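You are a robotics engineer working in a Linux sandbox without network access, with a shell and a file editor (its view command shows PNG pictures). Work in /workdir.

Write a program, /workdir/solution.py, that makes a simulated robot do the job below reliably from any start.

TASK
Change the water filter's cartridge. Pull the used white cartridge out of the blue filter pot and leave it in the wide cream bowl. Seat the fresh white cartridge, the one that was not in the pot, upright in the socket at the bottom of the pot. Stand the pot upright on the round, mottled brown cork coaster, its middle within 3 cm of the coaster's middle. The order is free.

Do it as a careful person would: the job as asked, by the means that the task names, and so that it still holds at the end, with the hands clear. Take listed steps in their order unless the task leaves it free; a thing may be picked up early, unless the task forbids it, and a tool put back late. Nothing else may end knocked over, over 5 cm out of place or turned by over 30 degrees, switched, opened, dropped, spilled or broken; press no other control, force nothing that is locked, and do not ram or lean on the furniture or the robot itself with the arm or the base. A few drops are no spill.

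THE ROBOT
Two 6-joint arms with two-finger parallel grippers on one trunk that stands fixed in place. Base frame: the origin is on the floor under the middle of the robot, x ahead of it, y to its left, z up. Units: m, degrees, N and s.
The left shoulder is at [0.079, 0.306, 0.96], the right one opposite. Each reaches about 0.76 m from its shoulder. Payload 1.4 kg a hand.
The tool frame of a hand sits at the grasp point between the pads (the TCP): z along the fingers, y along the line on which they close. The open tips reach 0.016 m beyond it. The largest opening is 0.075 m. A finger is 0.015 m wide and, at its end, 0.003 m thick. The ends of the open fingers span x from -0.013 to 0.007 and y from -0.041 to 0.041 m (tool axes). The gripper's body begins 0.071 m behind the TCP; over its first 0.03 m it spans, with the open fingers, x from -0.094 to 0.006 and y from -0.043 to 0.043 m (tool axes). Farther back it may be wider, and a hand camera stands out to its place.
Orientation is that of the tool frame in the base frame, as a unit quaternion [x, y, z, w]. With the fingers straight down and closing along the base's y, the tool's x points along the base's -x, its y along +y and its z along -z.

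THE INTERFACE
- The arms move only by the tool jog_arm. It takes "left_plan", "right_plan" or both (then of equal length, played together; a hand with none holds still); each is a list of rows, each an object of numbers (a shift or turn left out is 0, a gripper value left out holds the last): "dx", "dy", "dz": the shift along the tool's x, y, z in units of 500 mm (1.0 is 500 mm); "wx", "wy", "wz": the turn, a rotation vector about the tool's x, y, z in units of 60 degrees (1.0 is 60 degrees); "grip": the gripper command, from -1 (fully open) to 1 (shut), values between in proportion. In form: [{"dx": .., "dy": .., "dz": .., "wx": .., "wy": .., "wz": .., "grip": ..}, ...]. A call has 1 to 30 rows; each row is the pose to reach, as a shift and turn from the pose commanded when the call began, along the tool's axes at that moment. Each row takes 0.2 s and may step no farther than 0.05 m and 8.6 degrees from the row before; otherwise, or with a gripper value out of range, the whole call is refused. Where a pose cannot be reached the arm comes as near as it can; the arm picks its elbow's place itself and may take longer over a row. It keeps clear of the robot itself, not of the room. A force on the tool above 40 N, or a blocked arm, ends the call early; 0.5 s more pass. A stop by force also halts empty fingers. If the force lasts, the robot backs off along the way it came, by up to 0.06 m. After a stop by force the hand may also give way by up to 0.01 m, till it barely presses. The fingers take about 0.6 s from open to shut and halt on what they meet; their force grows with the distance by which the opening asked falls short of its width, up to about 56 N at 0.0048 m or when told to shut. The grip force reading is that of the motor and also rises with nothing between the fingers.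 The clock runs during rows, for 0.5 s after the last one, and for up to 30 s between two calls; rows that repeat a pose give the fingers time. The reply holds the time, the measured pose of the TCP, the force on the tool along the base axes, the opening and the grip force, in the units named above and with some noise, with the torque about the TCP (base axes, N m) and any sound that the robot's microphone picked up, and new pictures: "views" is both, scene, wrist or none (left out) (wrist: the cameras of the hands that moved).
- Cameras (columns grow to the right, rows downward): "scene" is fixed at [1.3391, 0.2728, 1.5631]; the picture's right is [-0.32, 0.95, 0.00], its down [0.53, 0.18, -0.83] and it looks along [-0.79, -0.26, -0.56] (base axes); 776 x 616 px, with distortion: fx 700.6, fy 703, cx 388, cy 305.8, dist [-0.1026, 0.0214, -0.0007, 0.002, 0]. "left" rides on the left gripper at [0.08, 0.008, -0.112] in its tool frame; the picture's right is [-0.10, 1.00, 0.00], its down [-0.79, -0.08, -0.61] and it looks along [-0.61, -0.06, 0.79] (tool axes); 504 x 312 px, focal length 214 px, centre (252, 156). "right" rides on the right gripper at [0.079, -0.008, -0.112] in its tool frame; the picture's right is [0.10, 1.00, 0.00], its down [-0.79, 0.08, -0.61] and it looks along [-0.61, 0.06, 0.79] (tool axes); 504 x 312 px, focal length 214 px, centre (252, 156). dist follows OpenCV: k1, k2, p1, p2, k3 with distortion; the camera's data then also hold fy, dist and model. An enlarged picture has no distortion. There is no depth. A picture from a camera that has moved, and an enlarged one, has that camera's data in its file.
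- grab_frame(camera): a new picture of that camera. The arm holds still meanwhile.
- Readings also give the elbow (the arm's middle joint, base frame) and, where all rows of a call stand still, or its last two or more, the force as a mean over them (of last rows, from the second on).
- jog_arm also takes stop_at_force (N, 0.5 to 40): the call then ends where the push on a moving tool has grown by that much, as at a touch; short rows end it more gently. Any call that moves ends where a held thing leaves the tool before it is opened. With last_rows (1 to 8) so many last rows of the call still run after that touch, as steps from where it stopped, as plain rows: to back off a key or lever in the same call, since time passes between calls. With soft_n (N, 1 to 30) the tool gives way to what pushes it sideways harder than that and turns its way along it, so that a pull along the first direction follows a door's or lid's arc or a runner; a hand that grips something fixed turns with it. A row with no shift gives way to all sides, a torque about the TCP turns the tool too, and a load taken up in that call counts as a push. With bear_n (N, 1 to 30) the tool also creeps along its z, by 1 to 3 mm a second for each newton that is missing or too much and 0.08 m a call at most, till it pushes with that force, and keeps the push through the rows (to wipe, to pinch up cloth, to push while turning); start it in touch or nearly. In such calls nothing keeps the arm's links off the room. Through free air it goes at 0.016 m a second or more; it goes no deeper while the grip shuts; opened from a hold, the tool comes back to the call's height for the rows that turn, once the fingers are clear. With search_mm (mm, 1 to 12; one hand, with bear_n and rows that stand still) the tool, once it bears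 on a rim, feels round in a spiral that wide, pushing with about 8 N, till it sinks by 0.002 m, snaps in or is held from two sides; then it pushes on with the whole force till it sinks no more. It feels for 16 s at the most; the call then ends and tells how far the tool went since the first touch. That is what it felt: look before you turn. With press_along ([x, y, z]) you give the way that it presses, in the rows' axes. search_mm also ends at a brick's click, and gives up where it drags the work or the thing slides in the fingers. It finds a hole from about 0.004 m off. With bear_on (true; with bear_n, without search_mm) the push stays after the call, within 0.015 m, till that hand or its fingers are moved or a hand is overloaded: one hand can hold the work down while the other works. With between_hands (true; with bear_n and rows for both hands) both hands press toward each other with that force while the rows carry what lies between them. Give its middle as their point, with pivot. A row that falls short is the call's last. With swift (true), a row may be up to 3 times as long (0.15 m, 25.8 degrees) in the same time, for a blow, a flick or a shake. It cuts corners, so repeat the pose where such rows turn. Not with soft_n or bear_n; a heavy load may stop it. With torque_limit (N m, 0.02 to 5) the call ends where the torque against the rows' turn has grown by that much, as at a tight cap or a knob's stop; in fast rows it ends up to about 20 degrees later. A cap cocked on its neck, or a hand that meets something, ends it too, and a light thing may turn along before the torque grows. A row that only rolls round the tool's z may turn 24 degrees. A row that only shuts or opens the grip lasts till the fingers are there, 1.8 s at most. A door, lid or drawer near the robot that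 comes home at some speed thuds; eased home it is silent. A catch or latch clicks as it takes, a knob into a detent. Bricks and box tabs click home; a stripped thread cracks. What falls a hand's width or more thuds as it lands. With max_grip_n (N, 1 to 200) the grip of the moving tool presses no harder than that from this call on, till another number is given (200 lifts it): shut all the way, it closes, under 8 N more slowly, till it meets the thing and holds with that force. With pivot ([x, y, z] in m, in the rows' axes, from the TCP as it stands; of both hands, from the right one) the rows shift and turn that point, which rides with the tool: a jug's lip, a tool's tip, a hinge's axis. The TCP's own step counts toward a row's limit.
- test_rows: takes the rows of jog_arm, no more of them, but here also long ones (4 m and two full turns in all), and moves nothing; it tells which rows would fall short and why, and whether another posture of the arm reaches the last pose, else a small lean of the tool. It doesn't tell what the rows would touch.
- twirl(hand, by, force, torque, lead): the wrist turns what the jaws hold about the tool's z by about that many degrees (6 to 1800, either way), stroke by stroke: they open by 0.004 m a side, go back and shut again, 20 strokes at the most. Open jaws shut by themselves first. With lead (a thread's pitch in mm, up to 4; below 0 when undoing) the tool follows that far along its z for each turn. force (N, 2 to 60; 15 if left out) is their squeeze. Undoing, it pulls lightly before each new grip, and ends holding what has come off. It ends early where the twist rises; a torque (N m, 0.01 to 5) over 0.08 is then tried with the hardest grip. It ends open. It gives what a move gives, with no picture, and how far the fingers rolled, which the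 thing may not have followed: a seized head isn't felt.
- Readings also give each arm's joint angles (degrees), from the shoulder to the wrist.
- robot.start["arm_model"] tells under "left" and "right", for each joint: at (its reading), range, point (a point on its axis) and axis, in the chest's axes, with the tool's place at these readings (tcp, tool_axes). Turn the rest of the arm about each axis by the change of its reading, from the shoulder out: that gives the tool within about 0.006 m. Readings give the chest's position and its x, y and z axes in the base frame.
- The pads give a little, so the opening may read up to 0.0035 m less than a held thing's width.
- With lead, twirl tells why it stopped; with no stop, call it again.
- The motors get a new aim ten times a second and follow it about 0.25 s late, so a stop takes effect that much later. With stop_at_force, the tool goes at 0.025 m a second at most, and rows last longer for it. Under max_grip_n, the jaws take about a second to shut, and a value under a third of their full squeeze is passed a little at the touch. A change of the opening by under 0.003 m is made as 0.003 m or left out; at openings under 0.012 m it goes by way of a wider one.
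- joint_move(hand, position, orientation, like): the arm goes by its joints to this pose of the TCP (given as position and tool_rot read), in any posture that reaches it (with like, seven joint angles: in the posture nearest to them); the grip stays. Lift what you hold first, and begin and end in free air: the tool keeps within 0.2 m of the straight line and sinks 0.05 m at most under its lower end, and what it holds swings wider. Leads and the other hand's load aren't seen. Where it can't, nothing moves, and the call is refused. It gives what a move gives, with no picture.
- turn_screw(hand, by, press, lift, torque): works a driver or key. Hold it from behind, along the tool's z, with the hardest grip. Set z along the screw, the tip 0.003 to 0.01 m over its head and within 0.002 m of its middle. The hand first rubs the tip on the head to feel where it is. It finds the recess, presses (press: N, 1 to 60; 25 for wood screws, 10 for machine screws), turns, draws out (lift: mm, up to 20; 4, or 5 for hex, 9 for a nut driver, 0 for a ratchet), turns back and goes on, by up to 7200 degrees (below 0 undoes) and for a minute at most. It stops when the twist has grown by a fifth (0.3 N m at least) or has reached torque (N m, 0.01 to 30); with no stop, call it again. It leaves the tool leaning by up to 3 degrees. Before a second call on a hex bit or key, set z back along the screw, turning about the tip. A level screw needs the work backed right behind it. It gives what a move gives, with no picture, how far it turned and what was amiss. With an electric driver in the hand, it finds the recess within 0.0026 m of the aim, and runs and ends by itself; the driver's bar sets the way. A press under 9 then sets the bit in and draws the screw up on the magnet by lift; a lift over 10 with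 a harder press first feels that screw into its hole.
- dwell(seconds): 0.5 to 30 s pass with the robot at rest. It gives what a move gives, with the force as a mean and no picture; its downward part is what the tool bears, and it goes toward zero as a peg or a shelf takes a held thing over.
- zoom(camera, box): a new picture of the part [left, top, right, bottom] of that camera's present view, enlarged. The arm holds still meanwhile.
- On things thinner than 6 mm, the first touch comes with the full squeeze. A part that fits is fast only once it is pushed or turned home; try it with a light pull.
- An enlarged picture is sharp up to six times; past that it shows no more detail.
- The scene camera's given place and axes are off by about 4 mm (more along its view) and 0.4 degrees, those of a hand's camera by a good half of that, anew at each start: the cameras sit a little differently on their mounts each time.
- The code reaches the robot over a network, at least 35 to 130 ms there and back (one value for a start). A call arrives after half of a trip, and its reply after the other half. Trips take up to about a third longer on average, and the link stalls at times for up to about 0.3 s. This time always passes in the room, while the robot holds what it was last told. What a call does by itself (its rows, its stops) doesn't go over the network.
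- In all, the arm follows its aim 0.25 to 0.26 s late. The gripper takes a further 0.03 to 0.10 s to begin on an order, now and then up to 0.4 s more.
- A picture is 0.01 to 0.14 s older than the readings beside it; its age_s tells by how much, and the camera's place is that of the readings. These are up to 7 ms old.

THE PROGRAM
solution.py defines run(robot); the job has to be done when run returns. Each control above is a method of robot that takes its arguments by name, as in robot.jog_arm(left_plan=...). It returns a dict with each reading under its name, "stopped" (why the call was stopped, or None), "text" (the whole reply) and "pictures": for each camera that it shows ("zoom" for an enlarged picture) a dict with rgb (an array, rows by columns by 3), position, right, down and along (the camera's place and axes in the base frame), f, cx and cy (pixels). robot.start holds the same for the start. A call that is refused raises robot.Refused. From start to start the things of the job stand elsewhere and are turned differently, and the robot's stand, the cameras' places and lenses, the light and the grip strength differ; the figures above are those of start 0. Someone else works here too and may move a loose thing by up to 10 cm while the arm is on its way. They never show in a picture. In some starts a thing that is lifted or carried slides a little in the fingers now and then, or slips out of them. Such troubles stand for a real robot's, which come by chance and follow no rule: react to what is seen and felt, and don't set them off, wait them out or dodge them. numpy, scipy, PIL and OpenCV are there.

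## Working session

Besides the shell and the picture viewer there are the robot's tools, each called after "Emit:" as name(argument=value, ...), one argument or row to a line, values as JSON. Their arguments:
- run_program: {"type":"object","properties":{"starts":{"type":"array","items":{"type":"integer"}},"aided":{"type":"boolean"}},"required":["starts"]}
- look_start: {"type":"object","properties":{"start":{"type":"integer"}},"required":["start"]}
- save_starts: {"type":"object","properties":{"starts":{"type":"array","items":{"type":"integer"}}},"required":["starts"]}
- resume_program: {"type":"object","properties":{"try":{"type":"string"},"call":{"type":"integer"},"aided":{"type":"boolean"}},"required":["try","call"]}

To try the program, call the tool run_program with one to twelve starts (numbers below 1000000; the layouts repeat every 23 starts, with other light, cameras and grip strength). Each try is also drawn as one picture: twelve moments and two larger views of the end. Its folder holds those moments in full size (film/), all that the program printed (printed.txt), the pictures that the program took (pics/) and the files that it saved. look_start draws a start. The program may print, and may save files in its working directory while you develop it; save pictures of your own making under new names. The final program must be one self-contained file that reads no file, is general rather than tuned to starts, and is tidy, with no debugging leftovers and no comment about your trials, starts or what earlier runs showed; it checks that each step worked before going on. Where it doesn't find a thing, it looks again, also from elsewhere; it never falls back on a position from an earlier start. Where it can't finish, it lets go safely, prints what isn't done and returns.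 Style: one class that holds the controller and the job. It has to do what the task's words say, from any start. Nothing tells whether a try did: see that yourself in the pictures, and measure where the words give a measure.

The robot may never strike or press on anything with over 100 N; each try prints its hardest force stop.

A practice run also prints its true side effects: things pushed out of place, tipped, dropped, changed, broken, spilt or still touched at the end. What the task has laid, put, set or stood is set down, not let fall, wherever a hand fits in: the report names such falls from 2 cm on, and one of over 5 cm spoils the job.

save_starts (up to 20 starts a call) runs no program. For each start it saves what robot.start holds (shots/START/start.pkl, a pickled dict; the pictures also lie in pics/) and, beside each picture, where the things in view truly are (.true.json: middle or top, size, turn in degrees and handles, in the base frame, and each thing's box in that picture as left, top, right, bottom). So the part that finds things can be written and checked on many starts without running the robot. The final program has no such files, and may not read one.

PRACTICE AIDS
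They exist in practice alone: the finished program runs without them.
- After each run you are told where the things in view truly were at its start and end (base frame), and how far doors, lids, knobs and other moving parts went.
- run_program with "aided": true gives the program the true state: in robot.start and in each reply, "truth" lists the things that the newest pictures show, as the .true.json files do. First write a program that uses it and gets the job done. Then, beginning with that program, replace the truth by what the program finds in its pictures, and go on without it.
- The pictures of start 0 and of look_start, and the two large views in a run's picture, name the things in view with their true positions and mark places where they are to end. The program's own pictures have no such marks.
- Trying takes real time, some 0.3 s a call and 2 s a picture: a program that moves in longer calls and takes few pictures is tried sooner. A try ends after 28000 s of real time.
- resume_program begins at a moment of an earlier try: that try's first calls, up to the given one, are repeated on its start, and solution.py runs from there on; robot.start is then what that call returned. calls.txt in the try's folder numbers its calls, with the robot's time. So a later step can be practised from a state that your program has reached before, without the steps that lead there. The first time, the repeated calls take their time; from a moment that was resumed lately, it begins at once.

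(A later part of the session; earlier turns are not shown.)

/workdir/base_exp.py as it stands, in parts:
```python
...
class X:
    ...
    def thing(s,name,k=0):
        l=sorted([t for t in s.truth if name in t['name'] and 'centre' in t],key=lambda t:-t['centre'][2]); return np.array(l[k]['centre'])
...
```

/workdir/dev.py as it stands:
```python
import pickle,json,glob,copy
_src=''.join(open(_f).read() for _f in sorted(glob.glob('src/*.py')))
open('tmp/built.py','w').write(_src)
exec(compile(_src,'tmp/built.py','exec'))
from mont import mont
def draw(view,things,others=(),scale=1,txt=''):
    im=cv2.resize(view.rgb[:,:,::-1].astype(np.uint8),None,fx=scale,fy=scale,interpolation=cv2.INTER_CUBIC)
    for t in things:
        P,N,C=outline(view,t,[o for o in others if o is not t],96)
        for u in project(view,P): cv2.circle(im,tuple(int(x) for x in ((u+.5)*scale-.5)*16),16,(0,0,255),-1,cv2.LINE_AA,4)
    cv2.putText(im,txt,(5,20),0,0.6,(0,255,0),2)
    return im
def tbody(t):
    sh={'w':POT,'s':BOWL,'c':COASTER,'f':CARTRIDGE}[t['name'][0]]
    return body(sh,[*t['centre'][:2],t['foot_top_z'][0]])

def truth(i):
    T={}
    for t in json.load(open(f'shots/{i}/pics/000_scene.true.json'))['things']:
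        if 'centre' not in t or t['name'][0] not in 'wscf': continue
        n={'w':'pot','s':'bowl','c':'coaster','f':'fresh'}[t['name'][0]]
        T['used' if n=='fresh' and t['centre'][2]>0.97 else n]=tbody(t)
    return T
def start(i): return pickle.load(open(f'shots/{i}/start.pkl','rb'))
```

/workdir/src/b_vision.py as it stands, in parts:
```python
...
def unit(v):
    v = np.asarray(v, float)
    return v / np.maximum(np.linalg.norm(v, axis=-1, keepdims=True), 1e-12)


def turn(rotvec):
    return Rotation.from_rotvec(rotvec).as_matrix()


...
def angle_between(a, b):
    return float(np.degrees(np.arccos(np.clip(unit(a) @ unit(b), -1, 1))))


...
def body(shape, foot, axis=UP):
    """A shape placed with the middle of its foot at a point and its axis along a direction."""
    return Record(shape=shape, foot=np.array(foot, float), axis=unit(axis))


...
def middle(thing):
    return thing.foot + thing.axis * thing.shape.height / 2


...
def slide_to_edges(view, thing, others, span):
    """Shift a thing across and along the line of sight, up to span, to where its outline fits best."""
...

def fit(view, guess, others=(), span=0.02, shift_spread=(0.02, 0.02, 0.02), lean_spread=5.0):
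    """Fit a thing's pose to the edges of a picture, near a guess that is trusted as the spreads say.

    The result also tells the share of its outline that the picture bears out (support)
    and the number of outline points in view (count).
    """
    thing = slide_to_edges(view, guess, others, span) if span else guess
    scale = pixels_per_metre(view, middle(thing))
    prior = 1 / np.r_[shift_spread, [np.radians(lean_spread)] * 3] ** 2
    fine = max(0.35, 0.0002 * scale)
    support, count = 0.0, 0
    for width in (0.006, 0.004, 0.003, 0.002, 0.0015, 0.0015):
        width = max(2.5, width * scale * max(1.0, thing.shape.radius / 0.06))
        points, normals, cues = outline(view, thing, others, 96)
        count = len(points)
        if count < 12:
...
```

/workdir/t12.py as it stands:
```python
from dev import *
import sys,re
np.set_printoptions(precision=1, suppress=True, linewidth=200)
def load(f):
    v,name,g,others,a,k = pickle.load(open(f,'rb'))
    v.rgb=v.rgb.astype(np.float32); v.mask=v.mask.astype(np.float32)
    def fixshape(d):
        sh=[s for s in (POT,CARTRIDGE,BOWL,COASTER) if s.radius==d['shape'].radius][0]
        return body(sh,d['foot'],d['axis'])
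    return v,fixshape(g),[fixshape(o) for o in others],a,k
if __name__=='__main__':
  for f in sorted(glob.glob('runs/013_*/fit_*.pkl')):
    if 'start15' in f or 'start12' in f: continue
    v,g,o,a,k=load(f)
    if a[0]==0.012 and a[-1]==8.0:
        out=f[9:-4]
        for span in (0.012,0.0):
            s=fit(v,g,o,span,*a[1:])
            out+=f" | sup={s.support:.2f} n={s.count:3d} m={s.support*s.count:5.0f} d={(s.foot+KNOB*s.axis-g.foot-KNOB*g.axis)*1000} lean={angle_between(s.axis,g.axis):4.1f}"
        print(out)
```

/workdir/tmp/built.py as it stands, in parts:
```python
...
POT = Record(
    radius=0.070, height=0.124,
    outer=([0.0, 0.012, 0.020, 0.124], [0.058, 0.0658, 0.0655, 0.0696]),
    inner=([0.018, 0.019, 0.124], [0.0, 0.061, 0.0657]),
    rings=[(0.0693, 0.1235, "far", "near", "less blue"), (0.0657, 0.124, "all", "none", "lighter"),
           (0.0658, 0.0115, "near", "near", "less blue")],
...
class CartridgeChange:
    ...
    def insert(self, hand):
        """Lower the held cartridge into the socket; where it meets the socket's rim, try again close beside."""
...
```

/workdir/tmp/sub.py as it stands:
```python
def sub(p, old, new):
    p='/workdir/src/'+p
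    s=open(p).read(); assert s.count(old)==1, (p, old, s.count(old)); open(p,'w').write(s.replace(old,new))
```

```bash
cd /workdir; cat > t18.py <<'E'
from t12 import *
import time
def nudged(view, thing, step):
    centre, axis = middle(thing), thing.axis
    for sign in (-1, 1):
        for k in (0, 1):
            tilted = turn(sign * step * view.axes[k]) @ axis
            yield body(thing.shape, centre - tilted * thing.shape.height / 2, tilted)
        yield body(thing.shape, thing.foot + sign * 0.1 * step * unit(centre - view.eye), axis)
def hard(v,g,o,span,sp,lean,mode):
    best=fit(v,g,o,span,sp,lean)
    for step in (0.16,0.08):
        if best.support>0.85: break
        for t in list(nudged(v,best,step)):
            best=max(best,fit(v,t,o,mode,sp,lean),key=lambda s:s.support)
    return best
if __name__=='__main__':
  for f in sorted(glob.glob('runs/0[12][23]_*/fit_*.pkl')):
    if 'start29' in f: continue
    v,g,o,a,k=load(f)
    if len(a)==3 and a[1][2]==0.008 and a[1][0]==a[0] and a[2]!=8.0:
        s=fit(v,g,o,*a)
        if s.support>0.8: continue
        out=f[5:-4]+f" {'pot' if g.shape is POT else 'car'} {a[0]} {s.support:.2f} n={s.count}"
        for mode in (0.0,0.008):
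            t0=time.time(); h=hard(v,g,o,*a,mode)
            out+=f" | {h.support:.2f} d={(h.foot+h.axis*h.shape.height-s.foot-s.axis*s.shape.height)*1000} lean={angle_between(s.axis,g.axis):.1f}>{angle_between(h.axis,g.axis):.1f} t={time.time()-t0:.1f}"
        print(out,flush=True)
E
timeout 550 python3 t18.py
```

```text
012_start0/fit_011 pot 0.015 0.75 n=175 | 0.78 d=[-0.   0.1  0. ] lean=0.4>0.4 t=0.5 | 0.79 d=[-0.  0.  0.] lean=0.4>0.4 t=0.7
012_start0/fit_029 car 0.015 0.47 n=150 | 0.59 d=[ 0.3 -0.1 -1.7] lean=1.4>7.3 t=0.5 | 0.58 d=[ 0.2 -0.1 -1.7] lean=1.4>7.3 t=0.7
012_start0/fit_044 car 0.015 0.00 n=0 | 0.00 d=[ 0.  0. -0.] lean=0.0>0.0 t=0.1 | 0.00 d=[ 0.  0. -0.] lean=0.0>0.0 t=0.1
012_start0/fit_050 car 0.015 0.00 n=0 | 0.00 d=[ 0.  0. -0.] lean=0.0>0.0 t=0.1 | 0.00 d=[ 0.  0. -0.] lean=0.0>0.0 t=0.1
012_start0/fit_056 car 0.015 0.00 n=0 | 0.00 d=[ 0.  0. -0.] lean=0.0>0.0 t=0.1 | 0.00 d=[ 0.  0. -0.] lean=0.0>0.0 t=0.2
012_start0/fit_061 car 0.04 0.24 n=118 | 0.29 d=[-1.4  2.6  0.7] lean=7.7>9.1 t=0.5 | 0.29 d=[-3.2 -4.5 -1.2] lean=7.7>7.9 t=0.6
012_start0/fit_067 car 0.015 0.00 n=0 | 0.00 d=[ 0.  0. -0.] lean=0.0>0.0 t=0.1 | 0.00 d=[ 0.  0. -0.] lean=0.0>0.0 t=0.1
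012_start0/fit_073 car 0.015 0.00 n=0 | 0.00 d=[ 0.  0. -0.] lean=0.0>0.0 t=0.1 | 0.00 d=[ 0.  0. -0.] lean=0.0>0.0 t=0.1
012_start0/fit_078 car 0.04 0.00 n=1 | 0.91 d=[ 4.3 -1.6  0. ] lean=0.0>9.5 t=0.1 | 0.91 d=[ 4.3 -1.6  0. ] lean=0.0>9.5 t=0.1
012_start0/fit_084 car 0.015 0.00 n=0 | 0.00 d=[ 0.  0. -0.] lean=0.0>0.0 t=0.1 | 0.00 d=[ 0.  0. -0.] lean=0.0>0.0 t=0.1
012_start0/fit_089 car 0.04 0.00 n=0 | 0.00 d=[ 0.  0. -0.] lean=0.0>0.0 t=0.1 | 0.00 d=[ 0.  0. -0.] lean=0.0>0.0 t=0.1
012_start0/fit_094 car 0.04 0.70 n=21 | 1.00 d=[4.5 2.8 1.6] lean=0.3>15.9 t=0.3 | 1.00 d=[-20.2  15.7   9.1] lean=0.3>3.9 t=0.4
012_start1/fit_009 pot 0.04 0.56 n=176 | 0.79 d=[-2.2  0.4  0.3] lean=5.4>4.3 t=0.5 | 0.78 d=[-2.2  0.4  0.3] lean=5.4>4.2 t=0.7
012_start1/fit_011 pot 0.015 0.73 n=167 | 0.74 d=[ 0.2 -0.1 -0.4] lean=0.6>0.4 t=0.5 | 0.73 d=[ 0. -0.  0.] lean=0.6>0.6 t=0.6
012_start10/fit_009 pot 0.04 0.66 n=175 | 0.87 d=[-2.2  0.7  1.6] lean=0.8>0.6 t=0.3 | 0.87 d=[-2.2  0.7  1.6] lean=0.8>0.6 t=0.4
012_start10/fit_011 pot 0.015 0.79 n=174 | 0.81 d=[-0.1  0.   0. ] lean=0.1>0.1 t=0.5 | 0.81 d=[-0.2  0.1  0.1] lean=0.1>0.1 t=0.7
012_start10/fit_044 pot 0.015 0.67 n=131 | 0.70 d=[-0.1 -0.   0. ] lean=0.6>0.6 t=0.5 | 0.67 d=[-0. -0.  0.] lean=0.6>0.6 t=0.6
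012_start10/fit_045 pot 0.008 0.65 n=50 | 0.75 d=[ 6.1  0.4 -7.7] lean=0.0>9.2 t=0.3 | 0.78 d=[ 6.3  0.4 -7.7] lean=0.0>9.2 t=0.4
012_start13/fit_011 pot 0.015 0.78 n=184 | 0.84 d=[ 0.  -0.2  0.2] lean=0.4>0.2 t=0.5 | 0.84 d=[-0.  -0.2  0.2] lean=0.4>0.2 t=0.7
012_start13/fit_028 pot 0.04 0.73 n=186 | 0.74 d=[ 0.1 -0.  -0. ] lean=0.5>0.7 t=0.5 | 0.74 d=[ 0.1 -0.  -0. ] lean=0.5>0.7 t=0.7
012_start15/fit_011 pot 0.015 0.80 n=168 | 0.81 d=[-1.  -0.6  0.2] lean=0.1>0.1 t=0.5 | 0.81 d=[-1.  -0.6  0.2] lean=0.1>0.1 t=0.7
012_start15/fit_023 pot 0.015 0.79 n=153 | 0.80 d=[ 0. -0. -0.] lean=0.8>0.8 t=0.5 | 0.80 d=[-0.1  0.   0.1] lean=0.8>0.7 t=0.6
012_start19/fit_009 pot 0.04 0.57 n=159 | 0.79 d=[ 4.3 -1.2 -1.4] lean=3.0>2.6 t=0.5 | 0.79 d=[ 4.3 -1.2 -1.4] lean=3.0>2.6 t=0.7
012_start19/fit_024 pot 0.015 0.79 n=152 | 0.81 d=[ 0. -0. -0.] lean=0.3>0.4 t=0.5 | 0.79 d=[ 0. -0.  0.] lean=0.3>0.3 t=0.6
012_start22/fit_023 pot 0.015 0.73 n=79 | 0.80 d=[ 0.3 -0.8 -0.6] lean=0.7>0.2 t=0.4 | 0.82 d=[ 0.1 -0.3  1.4] lean=0.7>0.2 t=0.6
012_start22/fit_033 car 0.015 0.27 n=148 | 0.36 d=[-1.7  2.5  0. ] lean=1.5>2.8 t=0.5 | 0.42 d=[ 1.1 -9.7 -5.1] lean=1.5>9.5 t=0.7
012_start22/fit_041 car 0.04 0.75 n=146 | 0.83 d=[-0.2  0.1  0.2] lean=0.3>0.4 t=0.5 | 0.83 d=[-0.2  0.1  0.2] lean=0.3>0.4 t=0.7
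012_start22/fit_060 car 0.04 0.79 n=135 | 0.83 d=[-0.1  0.   0.1] lean=2.1>2.1 t=0.4 | 0.83 d=[-0.1  0.   0.1] lean=2.1>2.1 t=0.7
012_start22/fit_063 pot 0.04 0.79 n=131 | 0.79 d=[ 0.1 -0.1 -0.1] lean=0.8>0.8 t=0.5 | 0.79 d=[ 0.2 -0.1 -0.1] lean=0.8>0.9 t=0.6
012_start3/fit_009 pot 0.04 0.71 n=179 | 0.73 d=[ 0. -0. -0.] lean=2.0>2.1 t=0.5 | 0.72 d=[-0.  0.  0.] lean=2.0>2.0 t=0.7
012_start3/fit_034 car 0.015 0.34 n=173 | 0.50 d=[-7.7 -2.3 -1.9] lean=0.5>8.0 t=0.4 | 0.50 d=[-8.  -2.3 -1.9] lean=0.5>8.0 t=0.7
012_start3/fit_084 car 0.015 0.61 n=187 | 0.84 d=[-3.7  1.6  1. ] lean=0.9>1.0 t=0.5 | 0.84 d=[-3.7  1.6  1. ] lean=0.9>1.0 t=0.8
012_start4/fit_011 pot 0.015 0.77 n=178 | 0.79 d=[ 0.1 -0.   0. ] lean=1.1>0.9 t=0.5 | 0.79 d=[ 0.1 -0.   0. ] lean=1.1>0.9 t=0.7
012_start5/fit_009 pot 0.04 0.78 n=172 | 0.83 d=[ 0.1 -0.1 -0.1] lean=2.0>2.0 t=0.6 | 0.82 d=[ 0.1 -0.1 -0.1] lean=2.0>2.0 t=0.7
012_start5/fit_011 pot 0.015 0.77 n=170 | 0.78 d=[ 0. -0. -0.] lean=0.3>0.3 t=0.5 | 0.78 d=[-0.  0.  0.] lean=0.3>0.3 t=0.7
012_start5/fit_019 pot 0.04 0.68 n=171 | 0.91 d=[-4.2 -0.8  1.2] lean=0.6>0.3 t=0.3 | 0.91 d=[-4.1 -0.8  1.2] lean=0.6>0.3 t=0.4
012_start7/fit_009 pot 0.04 0.80 n=168 | 0.81 d=[ 0.1 -0.1 -0.1] lean=0.1>0.1 t=0.5 | 0.82 d=[ 0.1 -0.1 -0.1] lean=0.1>0.1 t=0.7
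012_start7/fit_011 pot 0.015 0.62 n=170 | 0.74 d=[-1.6  2.6  0.8] lean=0.1>0.4 t=0.5 | 0.73 d=[-1.6  2.6  0.8] lean=0.1>0.4 t=0.7
012_start7/fit_024 pot 0.015 0.80 n=157 | 0.80 d=[-0.1  0.   0.1] lean=0.8>0.6 t=0.5 | 0.80 d=[-0.1  0.   0.1] lean=0.8>0.6 t=0.7
012_start7/fit_036 pot 0.04 0.78 n=107 | 0.81 d=[0. 0. 0.] lean=2.2>2.2 t=0.5 | 0.82 d=[0. 0. 0.] lean=2.2>2.2 t=0.7
012_start7/fit_038 pot 0.015 0.74 n=121 | 0.74 d=[-0. -0. -0.] lean=1.3>1.3 t=0.5 | 0.74 d=[-0. -0. -0.] lean=1.3>1.3 t=0.8
012_start7/fit_039 pot 0.008 0.73 n=156 | 0.75 d=[0.4 0.4 0.1] lean=0.5>1.0 t=0.6 | 0.73 d=[0.1 0.1 0.1] lean=0.5>0.7 t=0.7
012_start7/fit_040 pot 0.015 0.80 n=171 | 0.83 d=[ 0.1  0.1 -0.1] lean=0.4>0.4 t=0.6 | 0.83 d=[ 0.1  0.1 -0.1] lean=0.4>0.4 t=0.8
012_start8/fit_009 pot 0.04 0.52 n=164 | 0.88 d=[ 2.3 -2.7 -0.5] lean=3.6>2.4 t=0.3 | 0.86 d=[ 2.3 -2.7 -0.5] lean=3.6>2.4 t=0.4
012_start8/fit_019 pot 0.015 0.78 n=145 | 0.81 d=[-0.  0.  0.] lean=0.4>0.4 t=0.5 | 0.81 d=[0.1 0.  0.1] lean=0.4>0.3 t=0.7
012_start8/fit_045 car 0.04 0.29 n=163 | 0.35 d=[ 2.6  0.7 -0.8] lean=25.0>26.7 t=0.5 | 0.35 d=[ 3.7  1.2 -1.4] lean=25.0>26.5 t=0.7
012_start8/fit_055 car 0.04 0.28 n=37 | 0.35 d=[-0.4 -1.6  2.4] lean=2.8>3.4 t=0.4 | 0.60 d=[-12.6  -9.6   1. ] lean=2.8>20.6 t=0.5
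012_start8/fit_065 car 0.04 0.22 n=91 | 0.25 d=[-4.3  3.   2.1] lean=14.5>17.1 t=0.4 | 0.25 d=[-2.9  3.1  1. ] lean=14.5>17.2 t=0.6
012_start8/fit_075 car 0.04 0.25 n=52 | 0.62 d=[ 13.5  -3.2 -19.7] lean=6.7>21.3 t=0.4 | 0.75 d=[ 17.1  -7.9 -18.6] lean=6.7>22.4 t=0.4
012_start8/fit_085 car 0.04 0.53 n=18 | 0.86 d=[-6.2 -5.7  7.1] lean=2.2>16.1 t=0.2 | 0.85 d=[10.5 -5.9 -6.2] lean=2.2>15.6 t=0.5
012_start8/fit_095 car 0.04 0.36 n=83 | 0.47 d=[-4.6 -0.6  1.5] lean=11.1>9.9 t=0.5 | 0.52 d=[-2.9 -0.4  1.2] lean=11.1>11.8 t=0.7
012_start8/fit_105 car 0.04 0.13 n=88 | 0.27 d=[  7.8  -5.  -14.2] lean=2.6>7.0 t=0.5 | 0.31 d=[-6.7 -9.7 14.1] lean=2.6>12.7 t=0.7
012_start8/fit_115 car 0.04 0.77 n=19 | 0.87 d=[18.1  1.5 -6.4] lean=14.0>15.5 t=0.4 | 0.80 d=[-1.8 -0.   7.9] lean=14.0>18.8 t=0.5
012_start8/fit_124 car 0.04 0.29 n=104 | 0.37 d=[ 3.1 -2.9  4.7] lean=7.2>1.5 t=0.5 | 0.38 d=[ 12.  -17.5  -9.3] lean=7.2>10.9 t=0.6
012_start8/fit_134 car 0.04 0.21 n=76 | 0.38 d=[-6.6 -7.8  4.6] lean=5.7>9.1 t=0.5 | 0.39 d=[  2.5  -3.1 -15.1] lean=5.7>5.0 t=0.6
012_start8/fit_144 car 0.04 0.09 n=163 | 0.12 d=[-8.  -3.4  3.6] lean=15.5>15.4 t=0.5 | 0.15 d=[-18.8  -8.1   8.8] lean=15.5>16.8 t=0.7
013_start0/fit_029 pot 0.04 0.77 n=110 | 0.79 d=[0.2 0.1 0. ] lean=1.3>1.7 t=0.5 | 0.80 d=[0.2 0.1 0. ] lean=1.3>1.7 t=0.7
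013_start0/fit_032 pot 0.015 0.73 n=129 | 0.82 d=[ 0.1  0.1 -0. ] lean=0.8>0.8 t=0.5 | 0.83 d=[ 0.1  0.1 -0. ] lean=0.8>0.8 t=0.6
013_start0/fit_033 pot 0.008 0.51 n=48 | 0.54 d=[ 0.7  0.8 -1.5] lean=0.2>1.5 t=0.3 | 0.57 d=[ 0.4  0.9 -1.9] lean=0.2>1.9 t=0.4
013_start1/fit_009 pot 0.04 0.77 n=176 | 0.77 d=[0. 0. 0.] lean=4.2>4.3 t=0.5 | 0.77 d=[-0.  0.  0.] lean=4.2>4.2 t=0.7
013_start1/fit_011 pot 0.015 0.73 n=166 | 0.73 d=[-0. -0. -0.] lean=0.5>0.5 t=0.6 | 0.73 d=[0. 0. 0.] lean=0.5>0.6 t=0.8
013_start1/fit_026 car 0.04 0.68 n=140 | 0.78 d=[-0.1 -0.1  0.1] lean=4.5>4.7 t=0.5 | 0.76 d=[-0.1 -0.1  0.1] lean=4.5>4.7 t=0.7
013_start1/fit_033 pot 0.008 0.70 n=168 | 0.70 d=[0. 0. 0.] lean=0.4>0.4 t=0.4 | 0.71 d=[-0.   0.  -0.1] lean=0.4>0.5 t=0.6
013_start11/fit_016 pot 0.04 0.48 n=158 | 0.91 d=[ 2.3 -3.4 -1.2] lean=2.0>1.9 t=0.3 | 0.90 d=[ 2.3 -3.4 -1.1] lean=2.0>1.9 t=0.4
013_start11/fit_018 pot 0.015 0.80 n=155 | 0.80 d=[-0. -0. -0.] lean=0.8>0.8 t=0.5 | 0.80 d=[-0. -0.  0.] lean=0.8>0.8 t=0.7
013_start12/fit_009 pot 0.04 0.71 n=157 | 0.71 d=[-0.  0.  0.] lean=2.6>2.6 t=0.6 | 0.71 d=[ 0. -0. -0.] lean=2.6>2.6 t=0.7
013_start12/fit_017 pot 0.015 0.78 n=168 | 0.78 d=[-0.  0.  0.] lean=0.2>0.2 t=0.6 | 0.78 d=[-0.1  0.   0.3] lean=0.2>0.3 t=0.8
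013_start13/fit_011 pot 0.015 0.68 n=186 | 0.73 d=[-0.3 -0.   0.1] lean=0.4>0.2 t=0.5 | 0.73 d=[-0.3 -0.   0.1] lean=0.4>0.2 t=0.7
013_start13/fit_035 car 0.04 0.04 n=189 | 0.12 d=[-9.3 -7.8  6.1] lean=0.6>8.3 t=0.6 | 0.16 d=[  0.  -16.6  15.3] lean=0.6>3.8 t=0.8
013_start14/fit_040 pot 0.04 0.61 n=161 | 0.86 d=[ 0.5 -3.4 -0.2] lean=3.6>2.0 t=0.3 | 0.86 d=[ 0.5 -3.4 -0.2] lean=3.6>2.0 t=0.4
013_start14/fit_042 pot 0.015 0.69 n=62 | 0.75 d=[ 0.5 -0.4 -0.7] lean=0.7>1.1 t=0.3 | 0.80 d=[ 9.5 -5.1 -5.7] lean=0.7>8.7 t=0.4
013_start14/fit_063 pot 0.015 0.78 n=129 | 0.86 d=[ 0.9  1.9 -0.6] lean=1.0>0.4 t=0.3 | 0.78 d=[-0.  0.  0.] lean=1.0>1.0 t=0.7
013_start14/fit_064 pot 0.008 0.76 n=166 | 0.76 d=[-0.   0.1 -0.1] lean=0.5>0.3 t=0.5 | 0.76 d=[-0.  0. -0.] lean=0.5>0.5 t=0.7
013_start15/fit_018 pot 0.015 0.78 n=151 | 0.79 d=[-0.  0. -0.] lean=0.8>0.8 t=0.5 | 0.79 d=[ 0.  0. -0.] lean=0.8>0.8 t=0.7
013_start15/fit_026 car 0.04 0.74 n=182 | 0.75 d=[ 0.1  0.1 -0. ] lean=1.3>1.3 t=0.5 | 0.76 d=[-0. -0.  0.] lean=1.3>1.3 t=0.7
013_start15/fit_033 car 0.04 0.70 n=191 | 0.80 d=[-3.5 -2.4  1.6] lean=0.3>1.5 t=0.6 | 0.79 d=[-3.5 -2.4  1.5] lean=0.3>1.2 t=0.8
013_start15/fit_062 car 0.04 0.75 n=153 | 0.79 d=[ 0.1  0.1 -0. ] lean=0.7>0.7 t=0.5 | 0.78 d=[ 0.1  0.1 -0. ] lean=0.7>0.7 t=0.7
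013_start15/fit_077 car 0.04 0.73 n=191 | 0.76 d=[-0. -0.  0.] lean=1.0>1.1 t=0.5 | 0.78 d=[-3.1 -2.3  1.3] lean=1.0>2.4 t=0.7
013_start15/fit_084 car 0.04 0.73 n=191 | 0.76 d=[-0.1 -0.1  0. ] lean=0.8>0.8 t=0.5 | 0.76 d=[-0.1 -0.1  0. ] lean=0.8>0.8 t=0.8
013_start15/fit_114 car 0.04 0.74 n=191 | 0.77 d=[-0. -0.  0.] lean=1.2>1.2 t=0.6 | 0.76 d=[ 0.2  0.1 -0.1] lean=1.2>1.3 t=0.8
013_start15/fit_128 car 0.04 0.76 n=191 | 0.76 d=[0. 0. 0.] lean=1.0>1.0 t=0.5 | 0.76 d=[0. 0. 0.] lean=1.0>1.0 t=0.7
013_start15/fit_136 car 0.04 0.74 n=191 | 0.75 d=[-0.1 -0.1  0.1] lean=0.8>0.7 t=0.5 | 0.75 d=[-0.1 -0.1  0. ] lean=0.8>0.7 t=0.7
013_start15/fit_157 car 0.04 0.73 n=191 | 0.75 d=[-0.1 -0.2  0.1] lean=1.0>1.0 t=0.5 | 0.75 d=[-0.1 -0.2  0.1] lean=1.0>1.0 t=0.7
013_start15/fit_171 car 0.04 0.71 n=191 | 0.74 d=[-0.1 -0.1  0. ] lean=1.2>1.2 t=0.5 | 0.74 d=[ 0.1  0.1 -0. ] lean=1.2>1.2 t=0.7
013_start15/fit_178 car 0.04 0.76 n=154 | 0.80 d=[-0.1 -0.1  0.1] lean=0.9>0.9 t=0.4 | 0.80 d=[-0.1 -0.1  0.1] lean=0.9>0.9 t=0.6
013_start15/fit_180 car 0.02 0.36 n=119 | 0.51 d=[-1.  -6.7 -0.1] lean=0.5>3.7 t=0.3 | 0.51 d=[-1.  -6.7 -0.1] lean=0.5>3.7 t=0.6
013_start18/fit_011 pot 0.015 0.74 n=171 | 0.75 d=[-0.  0.  0.] lean=0.2>0.2 t=0.5 | 0.75 d=[-0.  0.  0.] lean=0.2>0.2 t=0.6
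013_start18/fit_029 pot 0.04 0.78 n=98 | 0.83 d=[ 0.2 -0.  -0. ] lean=0.5>0.7 t=0.4 | 0.83 d=[ 0.1 -0.  -0. ] lean=0.5>0.7 t=0.5
013_start18/fit_041 car 0.015 0.36 n=186 | 0.58 d=[-1.6  2.   0.5] lean=0.9>9.0 t=0.4 | 0.55 d=[-11.9   6.8   7.4] lean=0.9>0.9 t=0.6
013_start18/fit_057 pot 0.04 0.75 n=168 | 0.76 d=[-0.1  0.   0. ] lean=0.8>0.8 t=0.5 | 0.76 d=[-0.  0.  0.] lean=0.8>0.8 t=0.6
013_start18/fit_060 pot 0.015 0.75 n=118 | 0.84 d=[-0.1  0.   0.1] lean=0.2>0.1 t=0.4 | 0.81 d=[-0.1  0.   0. ] lean=0.2>0.1 t=0.6
013_start19/fit_009 pot 0.04 0.54 n=158 | 0.77 d=[ 4.4 -1.2 -1.4] lean=2.8>2.6 t=0.5 | 0.77 d=[ 4.3 -1.2 -1.4] lean=2.8>2.5 t=0.6
013_start19/fit_034 pot 0.008 0.75 n=166 | 0.78 d=[-0. -0. -0.] lean=0.2>0.3 t=0.4 | 0.76 d=[ 0.1 -0.  -0. ] lean=0.2>0.3 t=0.6
013_start4/fit_011 pot 0.015 0.76 n=177 | 0.81 d=[-0.5 -0.1  0.1] lean=1.0>1.1 t=0.5 | 0.80 d=[-0.4 -0.   0. ] lean=1.0>1.1 t=0.6
013_start4/fit_024 pot 0.015 0.76 n=169 | 0.76 d=[-0.  0.  0.] lean=0.5>0.6 t=0.5 | 0.76 d=[-0.  0.  0.] lean=0.5>0.6 t=0.7
013_start4/fit_039 car 0.04 0.77 n=132 | 0.82 d=[-0.5  0.4  0.3] lean=0.7>1.0 t=0.4 | 0.85 d=[-0.5  0.4  0.3] lean=0.7>1.0 t=0.4
013_start4/fit_040 car 0.015 0.34 n=105 | 0.35 d=[ 4.5 -3.5  2.2] lean=0.1>4.3 t=0.4 | 0.39 d=[ 4.1 -0.1  5.2] lean=0.1>8.1 t=0.6
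013_start4/fit_053 car 0.04 0.79 n=148 | 0.81 d=[-0.  0.  0.] lean=0.4>0.4 t=0.4 | 0.81 d=[ 0.2 -0.2 -0.3] lean=0.4>0.6 t=0.6
013_start6/fit_009 pot 0.04 0.76 n=184 | 0.76 d=[ 1.5 -1.5 -0.8] lean=3.8>4.1 t=0.5 | 0.76 d=[0. 0. 0.] lean=3.8>3.8 t=0.7
013_start6/fit_011 pot 0.015 0.79 n=176 | 0.79 d=[-0.   0.1  0. ] lean=1.0>1.0 t=0.5 | 0.79 d=[-0.   0.1  0. ] lean=1.0>1.0 t=0.6
013_start6/fit_018 pot 0.015 0.77 n=148 | 0.79 d=[-0.  0. -0.] lean=0.8>0.8 t=0.4 | 0.79 d=[ 0.  -0.1 -0. ] lean=0.8>0.8 t=0.6
013_start6/fit_026 car 0.04 0.76 n=148 | 0.80 d=[-0.3 -0.1  0.2] lean=2.0>2.1 t=0.4 | 0.79 d=[-0.5 -0.2  0.3] lean=2.0>2.3 t=0.6
013_start6/fit_027 car 0.015 0.79 n=150 | 0.84 d=[-0.2 -0.1  0.1] lean=0.4>0.4 t=0.5 | 0.84 d=[-0.2  0.   0. ] lean=0.4>0.3 t=0.7
013_start6/fit_029 pot 0.04 0.79 n=113 | 0.79 d=[ 0.   0.1 -0.1] lean=1.7>1.5 t=0.5 | 0.79 d=[ 0.   0.1 -0.1] lean=1.7>1.5 t=0.6
013_start6/fit_040 car 0.04 0.17 n=139 | 0.26 d=[ 1.2 -1.9 -5.3] lean=0.8>4.9 t=0.5 | 0.26 d=[-0.2 -1.1 -4.4] lean=0.8>5.1 t=0.7
013_start6/fit_045 car 0.04 0.76 n=147 | 0.86 d=[-0.2  0.1  0.3] lean=1.1>1.5 t=0.3 | 0.85 d=[-0.2  0.1  0.3] lean=1.1>1.4 t=0.7
013_start6/fit_051 pot 0.015 0.79 n=131 | 0.80 d=[-0.1  0.1  0. ] lean=0.3>0.3 t=0.4 | 0.79 d=[ 0. -0.  0.] lean=0.3>0.3 t=0.6
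013_start8/fit_016 pot 0.04 0.79 n=157 | 0.80 d=[-0. -0.  0.] lean=0.2>0.2 t=0.5 | 0.82 d=[-0.   0.1 -0.2] lean=0.2>0.5 t=0.7
013_start8/fit_018 pot 0.015 0.73 n=154 | 0.87 d=[-0.8  0.2 -0.3] lean=1.0>0.3 t=0.5 | 0.85 d=[-0.8  0.2 -0.3] lean=1.0>0.3 t=0.6
013_start8/fit_023 pot 0.04 0.67 n=126 | 0.68 d=[-0. -0.  0.] lean=1.5>1.5 t=0.4 | 0.67 d=[-0.  0.  0.] lean=1.5>1.5 t=0.5
013_start8/fit_025 pot 0.015 0.61 n=144 | 0.73 d=[-0.8 -0.  -3.1] lean=0.4>0.1 t=0.5 | 0.72 d=[-0.8 -0.  -3.1] lean=0.4>0.1 t=0.6
013_start8/fit_041 car 0.04 0.76 n=148 | 0.82 d=[-0.2 -0.1  0.1] lean=2.7>2.7 t=0.5 | 0.82 d=[-0.2 -0.1  0.1] lean=2.7>2.7 t=0.7
013_start8/fit_050 car 0.015 0.78 n=187 | 0.80 d=[-2.   1.   0.8] lean=0.2>1.9 t=0.5 | 0.81 d=[-2.   1.   0.8] lean=0.2>1.9 t=0.8
013_start8/fit_052 pot 0.04 0.71 n=116 | 0.77 d=[ 0.3 -0.1 -0.2] lean=2.8>2.8 t=0.5 | 0.76 d=[ 0.2 -0.  -0.2] lean=2.8>2.9 t=0.6
013_start8/fit_055 pot 0.015 0.77 n=111 | 0.83 d=[-0.2  0.   0.2] lean=0.2>0.5 t=0.5 | 0.83 d=[-0.2  0.   0.2] lean=0.2>0.5 t=0.6
013_start8/fit_057 pot 0.015 0.51 n=170 | 0.86 d=[-4.4 -1.3  0.9] lean=3.5>3.4 t=0.3 | 0.85 d=[-4.4 -1.3  0.9] lean=3.5>3.5 t=0.7
022_start32/fit_011 pot 0.015 0.78 n=166 | 0.79 d=[-0.  0.  0.] lean=0.4>0.4 t=0.5 | 0.79 d=[0.1 0.  0. ] lean=0.4>0.5 t=0.7
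022_start32/fit_021 pot 0.015 0.78 n=155 | 0.79 d=[ 0. -0. -0.] lean=0.9>1.0 t=0.4 | 0.79 d=[-0. -0.  0.] lean=0.9>0.9 t=0.6
022_start32/fit_033 pot 0.04 0.76 n=156 | 0.80 d=[-0.   0.1  0. ] lean=1.2>1.0 t=0.5 | 0.79 d=[-0.  0.  0.] lean=1.2>1.1 t=0.6
022_start32/fit_055 car 0.015 0.77 n=187 | 0.79 d=[ 0.1  0.2 -0. ] lean=0.2>0.4 t=0.5 | 0.79 d=[ 0.1  0.2 -0. ] lean=0.2>0.4 t=0.7
022_start32/fit_080 car 0.015 0.78 n=187 | 0.85 d=[-1.1  0.5  0.5] lean=0.1>0.5 t=0.5 | 0.85 d=[-0.2  0.1  0.1] lean=0.1>0.2 t=0.8
022_start32/fit_082 pot 0.04 0.76 n=138 | 0.77 d=[ 0.1 -0.  -0.1] lean=0.9>1.0 t=0.5 | 0.77 d=[ 0.1 -0.  -0.1] lean=0.9>1.0 t=0.6
022_start37/fit_021 pot 0.015 0.58 n=63 | 0.77 d=[ 0.5 -2.4  6.2] lean=0.7>1.7 t=0.3 | 0.77 d=[ 0.6 -2.3  6. ] lean=0.7>1.6 t=0.4
022_start37/fit_052 pot 0.04 0.75 n=222 | 0.75 d=[-0.1 -0.1  0.3] lean=1.1>1.1 t=0.6 | 0.76 d=[-0.  -0.1  0.3] lean=1.1>1.1 t=0.7
022_start37/fit_065 pot 0.04 0.78 n=111 | 0.82 d=[ 0.1  0.1 -0.3] lean=2.6>2.4 t=0.4 | 0.82 d=[ 0.1  0.1 -0.3] lean=2.6>2.4 t=0.6
022_start37/fit_069 pot 0.008 0.73 n=153 | 0.75 d=[-0.1  0.   0. ] lean=0.2>0.3 t=0.5 | 0.76 d=[ 0.  0. -0.] lean=0.2>0.2 t=0.7
022_start38/fit_023 pot 0.04 0.68 n=182 | 0.91 d=[-3.1 -0.9  0.7] lean=3.4>1.7 t=0.2 | 0.91 d=[-3.2 -0.9  0.6] lean=3.4>1.9 t=0.3
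022_start42/fit_009 pot 0.04 0.77 n=168 | 0.82 d=[ 0.2 -0.  -0. ] lean=2.5>2.6 t=0.5 | 0.82 d=[ 0.2 -0.  -0. ] lean=2.5>2.6 t=0.6
022_start42/fit_011 pot 0.015 0.73 n=166 | 0.77 d=[ 0.1 -0.   0. ] lean=0.2>0.3 t=0.5 | 0.75 d=[ 0.1 -0.1  0. ] lean=0.2>0.3 t=0.7
022_start42/fit_019 pot 0.04 0.78 n=164 | 0.82 d=[ 0.1 -0.2 -0. ] lean=4.4>4.5 t=0.5 | 0.82 d=[ 0.1 -0.2 -0. ] lean=4.4>4.5 t=0.6
022_start42/fit_021 pot 0.015 0.70 n=60 | 0.74 d=[-0.3  0.3  0.4] lean=0.3>0.5 t=0.3 | 0.74 d=[-0.3  0.3  0.4] lean=0.3>0.5 t=0.4
022_start42/fit_059 car 0.04 0.78 n=128 | 0.79 d=[ 0.  0. -0.] lean=0.5>0.5 t=0.4 | 0.79 d=[ 0.  0. -0.] lean=0.5>0.5 t=0.7
022_start43/fit_009 pot 0.04 0.56 n=169 | 0.86 d=[ 2.1 -3.5 -1.4] lean=4.2>4.5 t=0.3 | 0.86 d=[ 2.1 -3.5 -1.4] lean=4.2>4.5 t=0.7
022_start43/fit_014 pot 0.04 0.80 n=163 | 0.84 d=[-0. -0. -0.] lean=4.7>4.8 t=0.5 | 0.83 d=[-0.  0. -0.] lean=4.7>4.8 t=0.7
022_start43/fit_016 pot 0.015 0.80 n=175 | 0.83 d=[-0.  -0.1  0. ] lean=0.0>0.1 t=0.5 | 0.84 d=[-0.  -0.1  0. ] lean=0.0>0.1 t=0.7
022_start43/fit_026 pot 0.015 0.76 n=166 | 0.80 d=[-0.8 -0.1 -0.5] lean=0.7>0.7 t=0.5 | 0.78 d=[-0.8 -0.1 -0.5] lean=0.7>0.7 t=0.6
022_start43/fit_035 car 0.04 0.76 n=142 | 0.85 d=[-0.4 -0.3  0.3] lean=1.5>2.1 t=0.3 | 0.85 d=[-0.5 -0.3  0.3] lean=1.5>2.1 t=0.4
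022_start43/fit_042 pot 0.04 0.73 n=173 | 0.77 d=[-0.3 -0.3  0.5] lean=0.9>2.7 t=0.4 | 0.77 d=[-0.3 -0.3  0.5] lean=0.9>2.7 t=0.5
022_start43/fit_053 pot 0.015 0.53 n=125 | 0.68 d=[-2.9  4.1 -0. ] lean=0.1>1.9 t=0.5 | 0.69 d=[-2.9  4.1 -0. ] lean=0.1>1.9 t=0.6
022_start43/fit_060 pot 0.015 0.49 n=128 | 0.68 d=[-4.6  3.8 -0.2] lean=0.9>1.5 t=0.5 | 0.68 d=[-4.6  3.8 -0.2] lean=0.9>1.5 t=0.6
022_start43/fit_065 pot 0.04 0.78 n=184 | 0.89 d=[-0.1  0.8 -3.2] lean=3.2>2.5 t=0.3 | 0.87 d=[-0.1  0.7 -3.2] lean=3.2>2.5 t=0.3
022_start43/fit_071 pot 0.04 0.53 n=145 | 0.88 d=[-4.2  1.1 -0.5] lean=5.3>2.9 t=0.3 | 0.89 d=[-3.6  2.   0.5] lean=5.3>5.4 t=0.3
022_start43/fit_078 pot 0.015 0.50 n=131 | 0.67 d=[-10.7   6.2   1.4] lean=1.4>1.7 t=0.5 | 0.68 d=[-9.3  3.   0. ] lean=1.4>1.8 t=0.6
022_start43/fit_083 pot 0.04 0.60 n=161 | 0.94 d=[-1.8 -2.6  4.4] lean=5.5>1.1 t=0.3 | 0.92 d=[-1.9 -2.4  4.5] lean=5.5>1.7 t=0.3
022_start43/fit_085 pot 0.015 0.52 n=128 | 0.70 d=[-4.4 -2.5  0.3] lean=1.2>3.3 t=0.5 | 0.69 d=[-4.5 -2.6  0.3] lean=1.2>3.5 t=0.6
022_start43/fit_092 pot 0.015 0.43 n=135 | 0.71 d=[-8.3 -0.8  0.9] lean=3.0>0.6 t=0.5 | 0.72 d=[-8.3 -0.7  0.9] lean=3.0>0.7 t=0.6
022_start44/fit_039 car 0.04 0.78 n=189 | 0.79 d=[-0.2 -0.1  0.1] lean=3.7>3.7 t=0.5 | 0.79 d=[-0.1 -0.1  0.1] lean=3.7>3.7 t=0.7
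022_start44/fit_066 car 0.04 0.14 n=178 | 0.20 d=[19.3 -8.3  1.1] lean=1.0>14.2 t=0.5 | 0.22 d=[13.6 -4.9  2.4] lean=1.0>5.9 t=0.7
022_start45/fit_035 pot 0.015 0.77 n=130 | 0.78 d=[-0.1 -0.1  0. ] lean=0.6>0.8 t=0.5 | 0.78 d=[-0. -0. -0.] lean=0.6>0.7 t=0.6
022_start45/fit_050 pot 0.015 0.78 n=133 | 0.82 d=[-0.1  0.  -0. ] lean=0.7>0.8 t=0.5 | 0.82 d=[-0.1  0.  -0. ] lean=0.7>0.8 t=0.6
022_start45/fit_051 pot 0.008 0.68 n=167 | 0.71 d=[-0.  -0.1 -0.1] lean=0.2>0.3 t=0.4 | 0.71 d=[-0.1  0.1  0.1] lean=0.2>0.4 t=0.6
```

```bash
cd /workdir; cp -r src tmp/src_022; python3 - <<'E'
import sys; sys.path.insert(0,'tmp')
from sub import sub
sub('b_vision.py','''def fit(view, guess, others=(), span=0.02, shift_spread=(0.02, 0.02, 0.02), lean_spread=5.0):''','''def fit(view, guess, others, span, shift_spread, lean_spread, start=None):''')
sub('b_vision.py','''    thing = slide_to_edges(view, guess, others, span) if span else guess
''','''    thing = start or (slide_to_edges(view, guess, others, span) if span else guess)
''')
E
cat > t18.py <<'E'
from t12 import *
import time
def nudged(view, thing, step, mode):
    centre, axis = middle(thing), thing.axis
    for sign in (-1, 1):
        for k in (0, 1):
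            tilted = turn(sign * step * view.axes[k]) @ axis
            if 't' in mode: yield body(thing.shape, centre - tilted * thing.shape.height / 2, tilted)
            if 's' in mode: yield body(thing.shape, thing.foot + sign * 0.04 * step * view.axes[k], axis)
        if 'd' in mode: yield body(thing.shape, thing.foot + sign * 0.1 * step * unit(centre - view.eye), axis)
def hard(v,g,o,span,sp,lean,mode):
    best=fit(v,g,o,span,sp,lean)
    for step in (0.16,0.08):
        if best.support>0.85: break
        for t in list(nudged(v,best,step,mode)):
            best=max(best,fit(v,g,o,span,sp,lean,t),key=lambda s:s.support)
    return best
if __name__=='__main__':
  for f in sorted(glob.glob('runs/0[12][23]_*/fit_*.pkl')):
    if 'start29' in f: continue
    v,g,o,a,k=load(f)
    if len(a)==3 and a[1][2]==0.008 and a[1][0]==a[0] and a[2]!=8.0:
        s=fit(v,g,o,*a)
        if s.support>0.7 or s.count<45 or s.support<0.33: continue
        out=f[5:-4]+f" {'pot' if g.shape is POT else 'car'} {s.support:.2f} n={s.count}"
        for mode in ('d','td','sd'):
            h=hard(v,g,o,*a,mode)
            out+=f" | {h.support:.2f} {np.linalg.norm(h.foot+h.axis*h.shape.height-s.foot-s.axis*s.shape.height)*1000:.0f} {angle_between(h.axis,g.axis):.0f}"
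        print(out,flush=True)
E
timeout 550 python3 t18.py
```

```text
012_start0/fit_029 car 0.47 n=150 | 0.47 0 1 | 0.50 5 2 | 0.67 56 1
012_start1/fit_009 pot 0.56 n=176 | 0.78 2 4 | 0.78 2 4 | 0.78 2 4
012_start10/fit_009 pot 0.66 n=175 | 0.87 3 1 | 0.87 3 1 | 0.87 3 1
012_start10/fit_044 pot 0.67 n=131 | 0.70 0 1 | 0.70 0 1 | 0.70 0 1
012_start10/fit_045 pot 0.65 n=50 | 0.65 0 0 | 0.65 0 0 | 0.65 0 0
012_start19/fit_009 pot 0.57 n=159 | 0.79 5 3 | 0.79 5 3 | 0.79 5 3
012_start3/fit_034 car 0.34 n=173 | 0.35 0 1 | 0.36 1 0 | 0.44 56 2
012_start3/fit_084 car 0.61 n=187 | 0.86 4 1 | 0.86 4 1 | 0.86 4 1
012_start5/fit_019 pot 0.68 n=171 | 0.91 4 0 | 0.91 4 0 | 0.91 4 0
012_start7/fit_011 pot 0.62 n=170 | 0.73 3 0 | 0.73 3 0 | 0.73 3 0
012_start8/fit_009 pot 0.52 n=164 | 0.86 4 2 | 0.86 4 2 | 0.90 3 2
012_start8/fit_095 car 0.36 n=83 | 0.45 2 11 | 0.48 2 13 | 0.48 10 10
013_start0/fit_033 pot 0.51 n=48 | 0.53 0 0 | 0.53 0 0 | 0.53 0 0
013_start1/fit_026 car 0.68 n=140 | 0.71 0 5 | 0.71 0 5 | 0.71 0 5
013_start11/fit_016 pot 0.48 n=158 | 0.91 4 2 | 0.91 4 2 | 0.91 4 2
013_start13/fit_011 pot 0.68 n=186 | 0.72 0 0 | 0.72 0 0 | 0.72 0 0
013_start14/fit_040 pot 0.61 n=161 | 0.86 3 2 | 0.86 3 2 | 0.86 3 2
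013_start14/fit_042 pot 0.69 n=62 | 0.81 4 0 | 0.78 2 0 | 0.72 1 0
013_start15/fit_033 car 0.70 n=191 | 0.71 0 0 | 0.71 0 0 | 0.71 0 0
013_start15/fit_180 car 0.36 n=119 | 0.47 4 1 | 0.47 4 1 | 0.47 4 1
013_start18/fit_041 car 0.36 n=186 | 0.47 20 1 | 0.49 12 1 | 0.60 15 1
013_start19/fit_009 pot 0.54 n=158 | 0.77 5 3 | 0.77 5 3 | 0.77 5 3
013_start4/fit_040 car 0.34 n=105 | 0.35 0 0 | 0.36 0 0 | 0.36 0 0
013_start8/fit_023 pot 0.67 n=126 | 0.67 0 1 | 0.67 0 1 | 0.68 0 2
013_start8/fit_025 pot 0.61 n=144 | 0.73 3 0 | 0.73 3 0 | 0.73 3 0
013_start8/fit_057 pot 0.51 n=170 | 0.82 5 3 | 0.86 5 3 | 0.83 5 3
022_start37/fit_021 pot 0.58 n=63 | 0.73 7 1 | 0.79 2 0 | 0.81 5 1
022_start38/fit_023 pot 0.68 n=182 | 0.85 3 1 | 0.86 3 1 | 0.85 3 1
022_start43/fit_009 pot 0.56 n=169 | 0.86 4 4 | 0.86 4 4 | 0.86 4 4
022_start43/fit_053 pot 0.53 n=125 | 0.67 5 2 | 0.68 5 2 | 0.68 5 2
022_start43/fit_060 pot 0.49 n=128 | 0.68 6 1 | 0.69 6 1 | 0.68 6 1
022_start43/fit_071 pot 0.53 n=145 | 0.71 9 6 | 0.89 4 3 | 0.90 4 3
022_start43/fit_078 pot 0.50 n=131 | 0.62 12 2 | 0.71 10 2 | 0.68 10 2
022_start43/fit_083 pot 0.60 n=161 | 0.90 6 1 | 0.94 5 1 | 0.94 5 1
022_start43/fit_085 pot 0.52 n=128 | 0.62 6 3 | 0.69 5 3 | 0.68 5 3
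022_start43/fit_092 pot 0.43 n=135 | 0.65 10 1 | 0.72 8 0 | 0.71 8 1
022_start45/fit_051 pot 0.68 n=167 | 0.69 0 0 | 0.69 0 0 | 0.69 0 0
```

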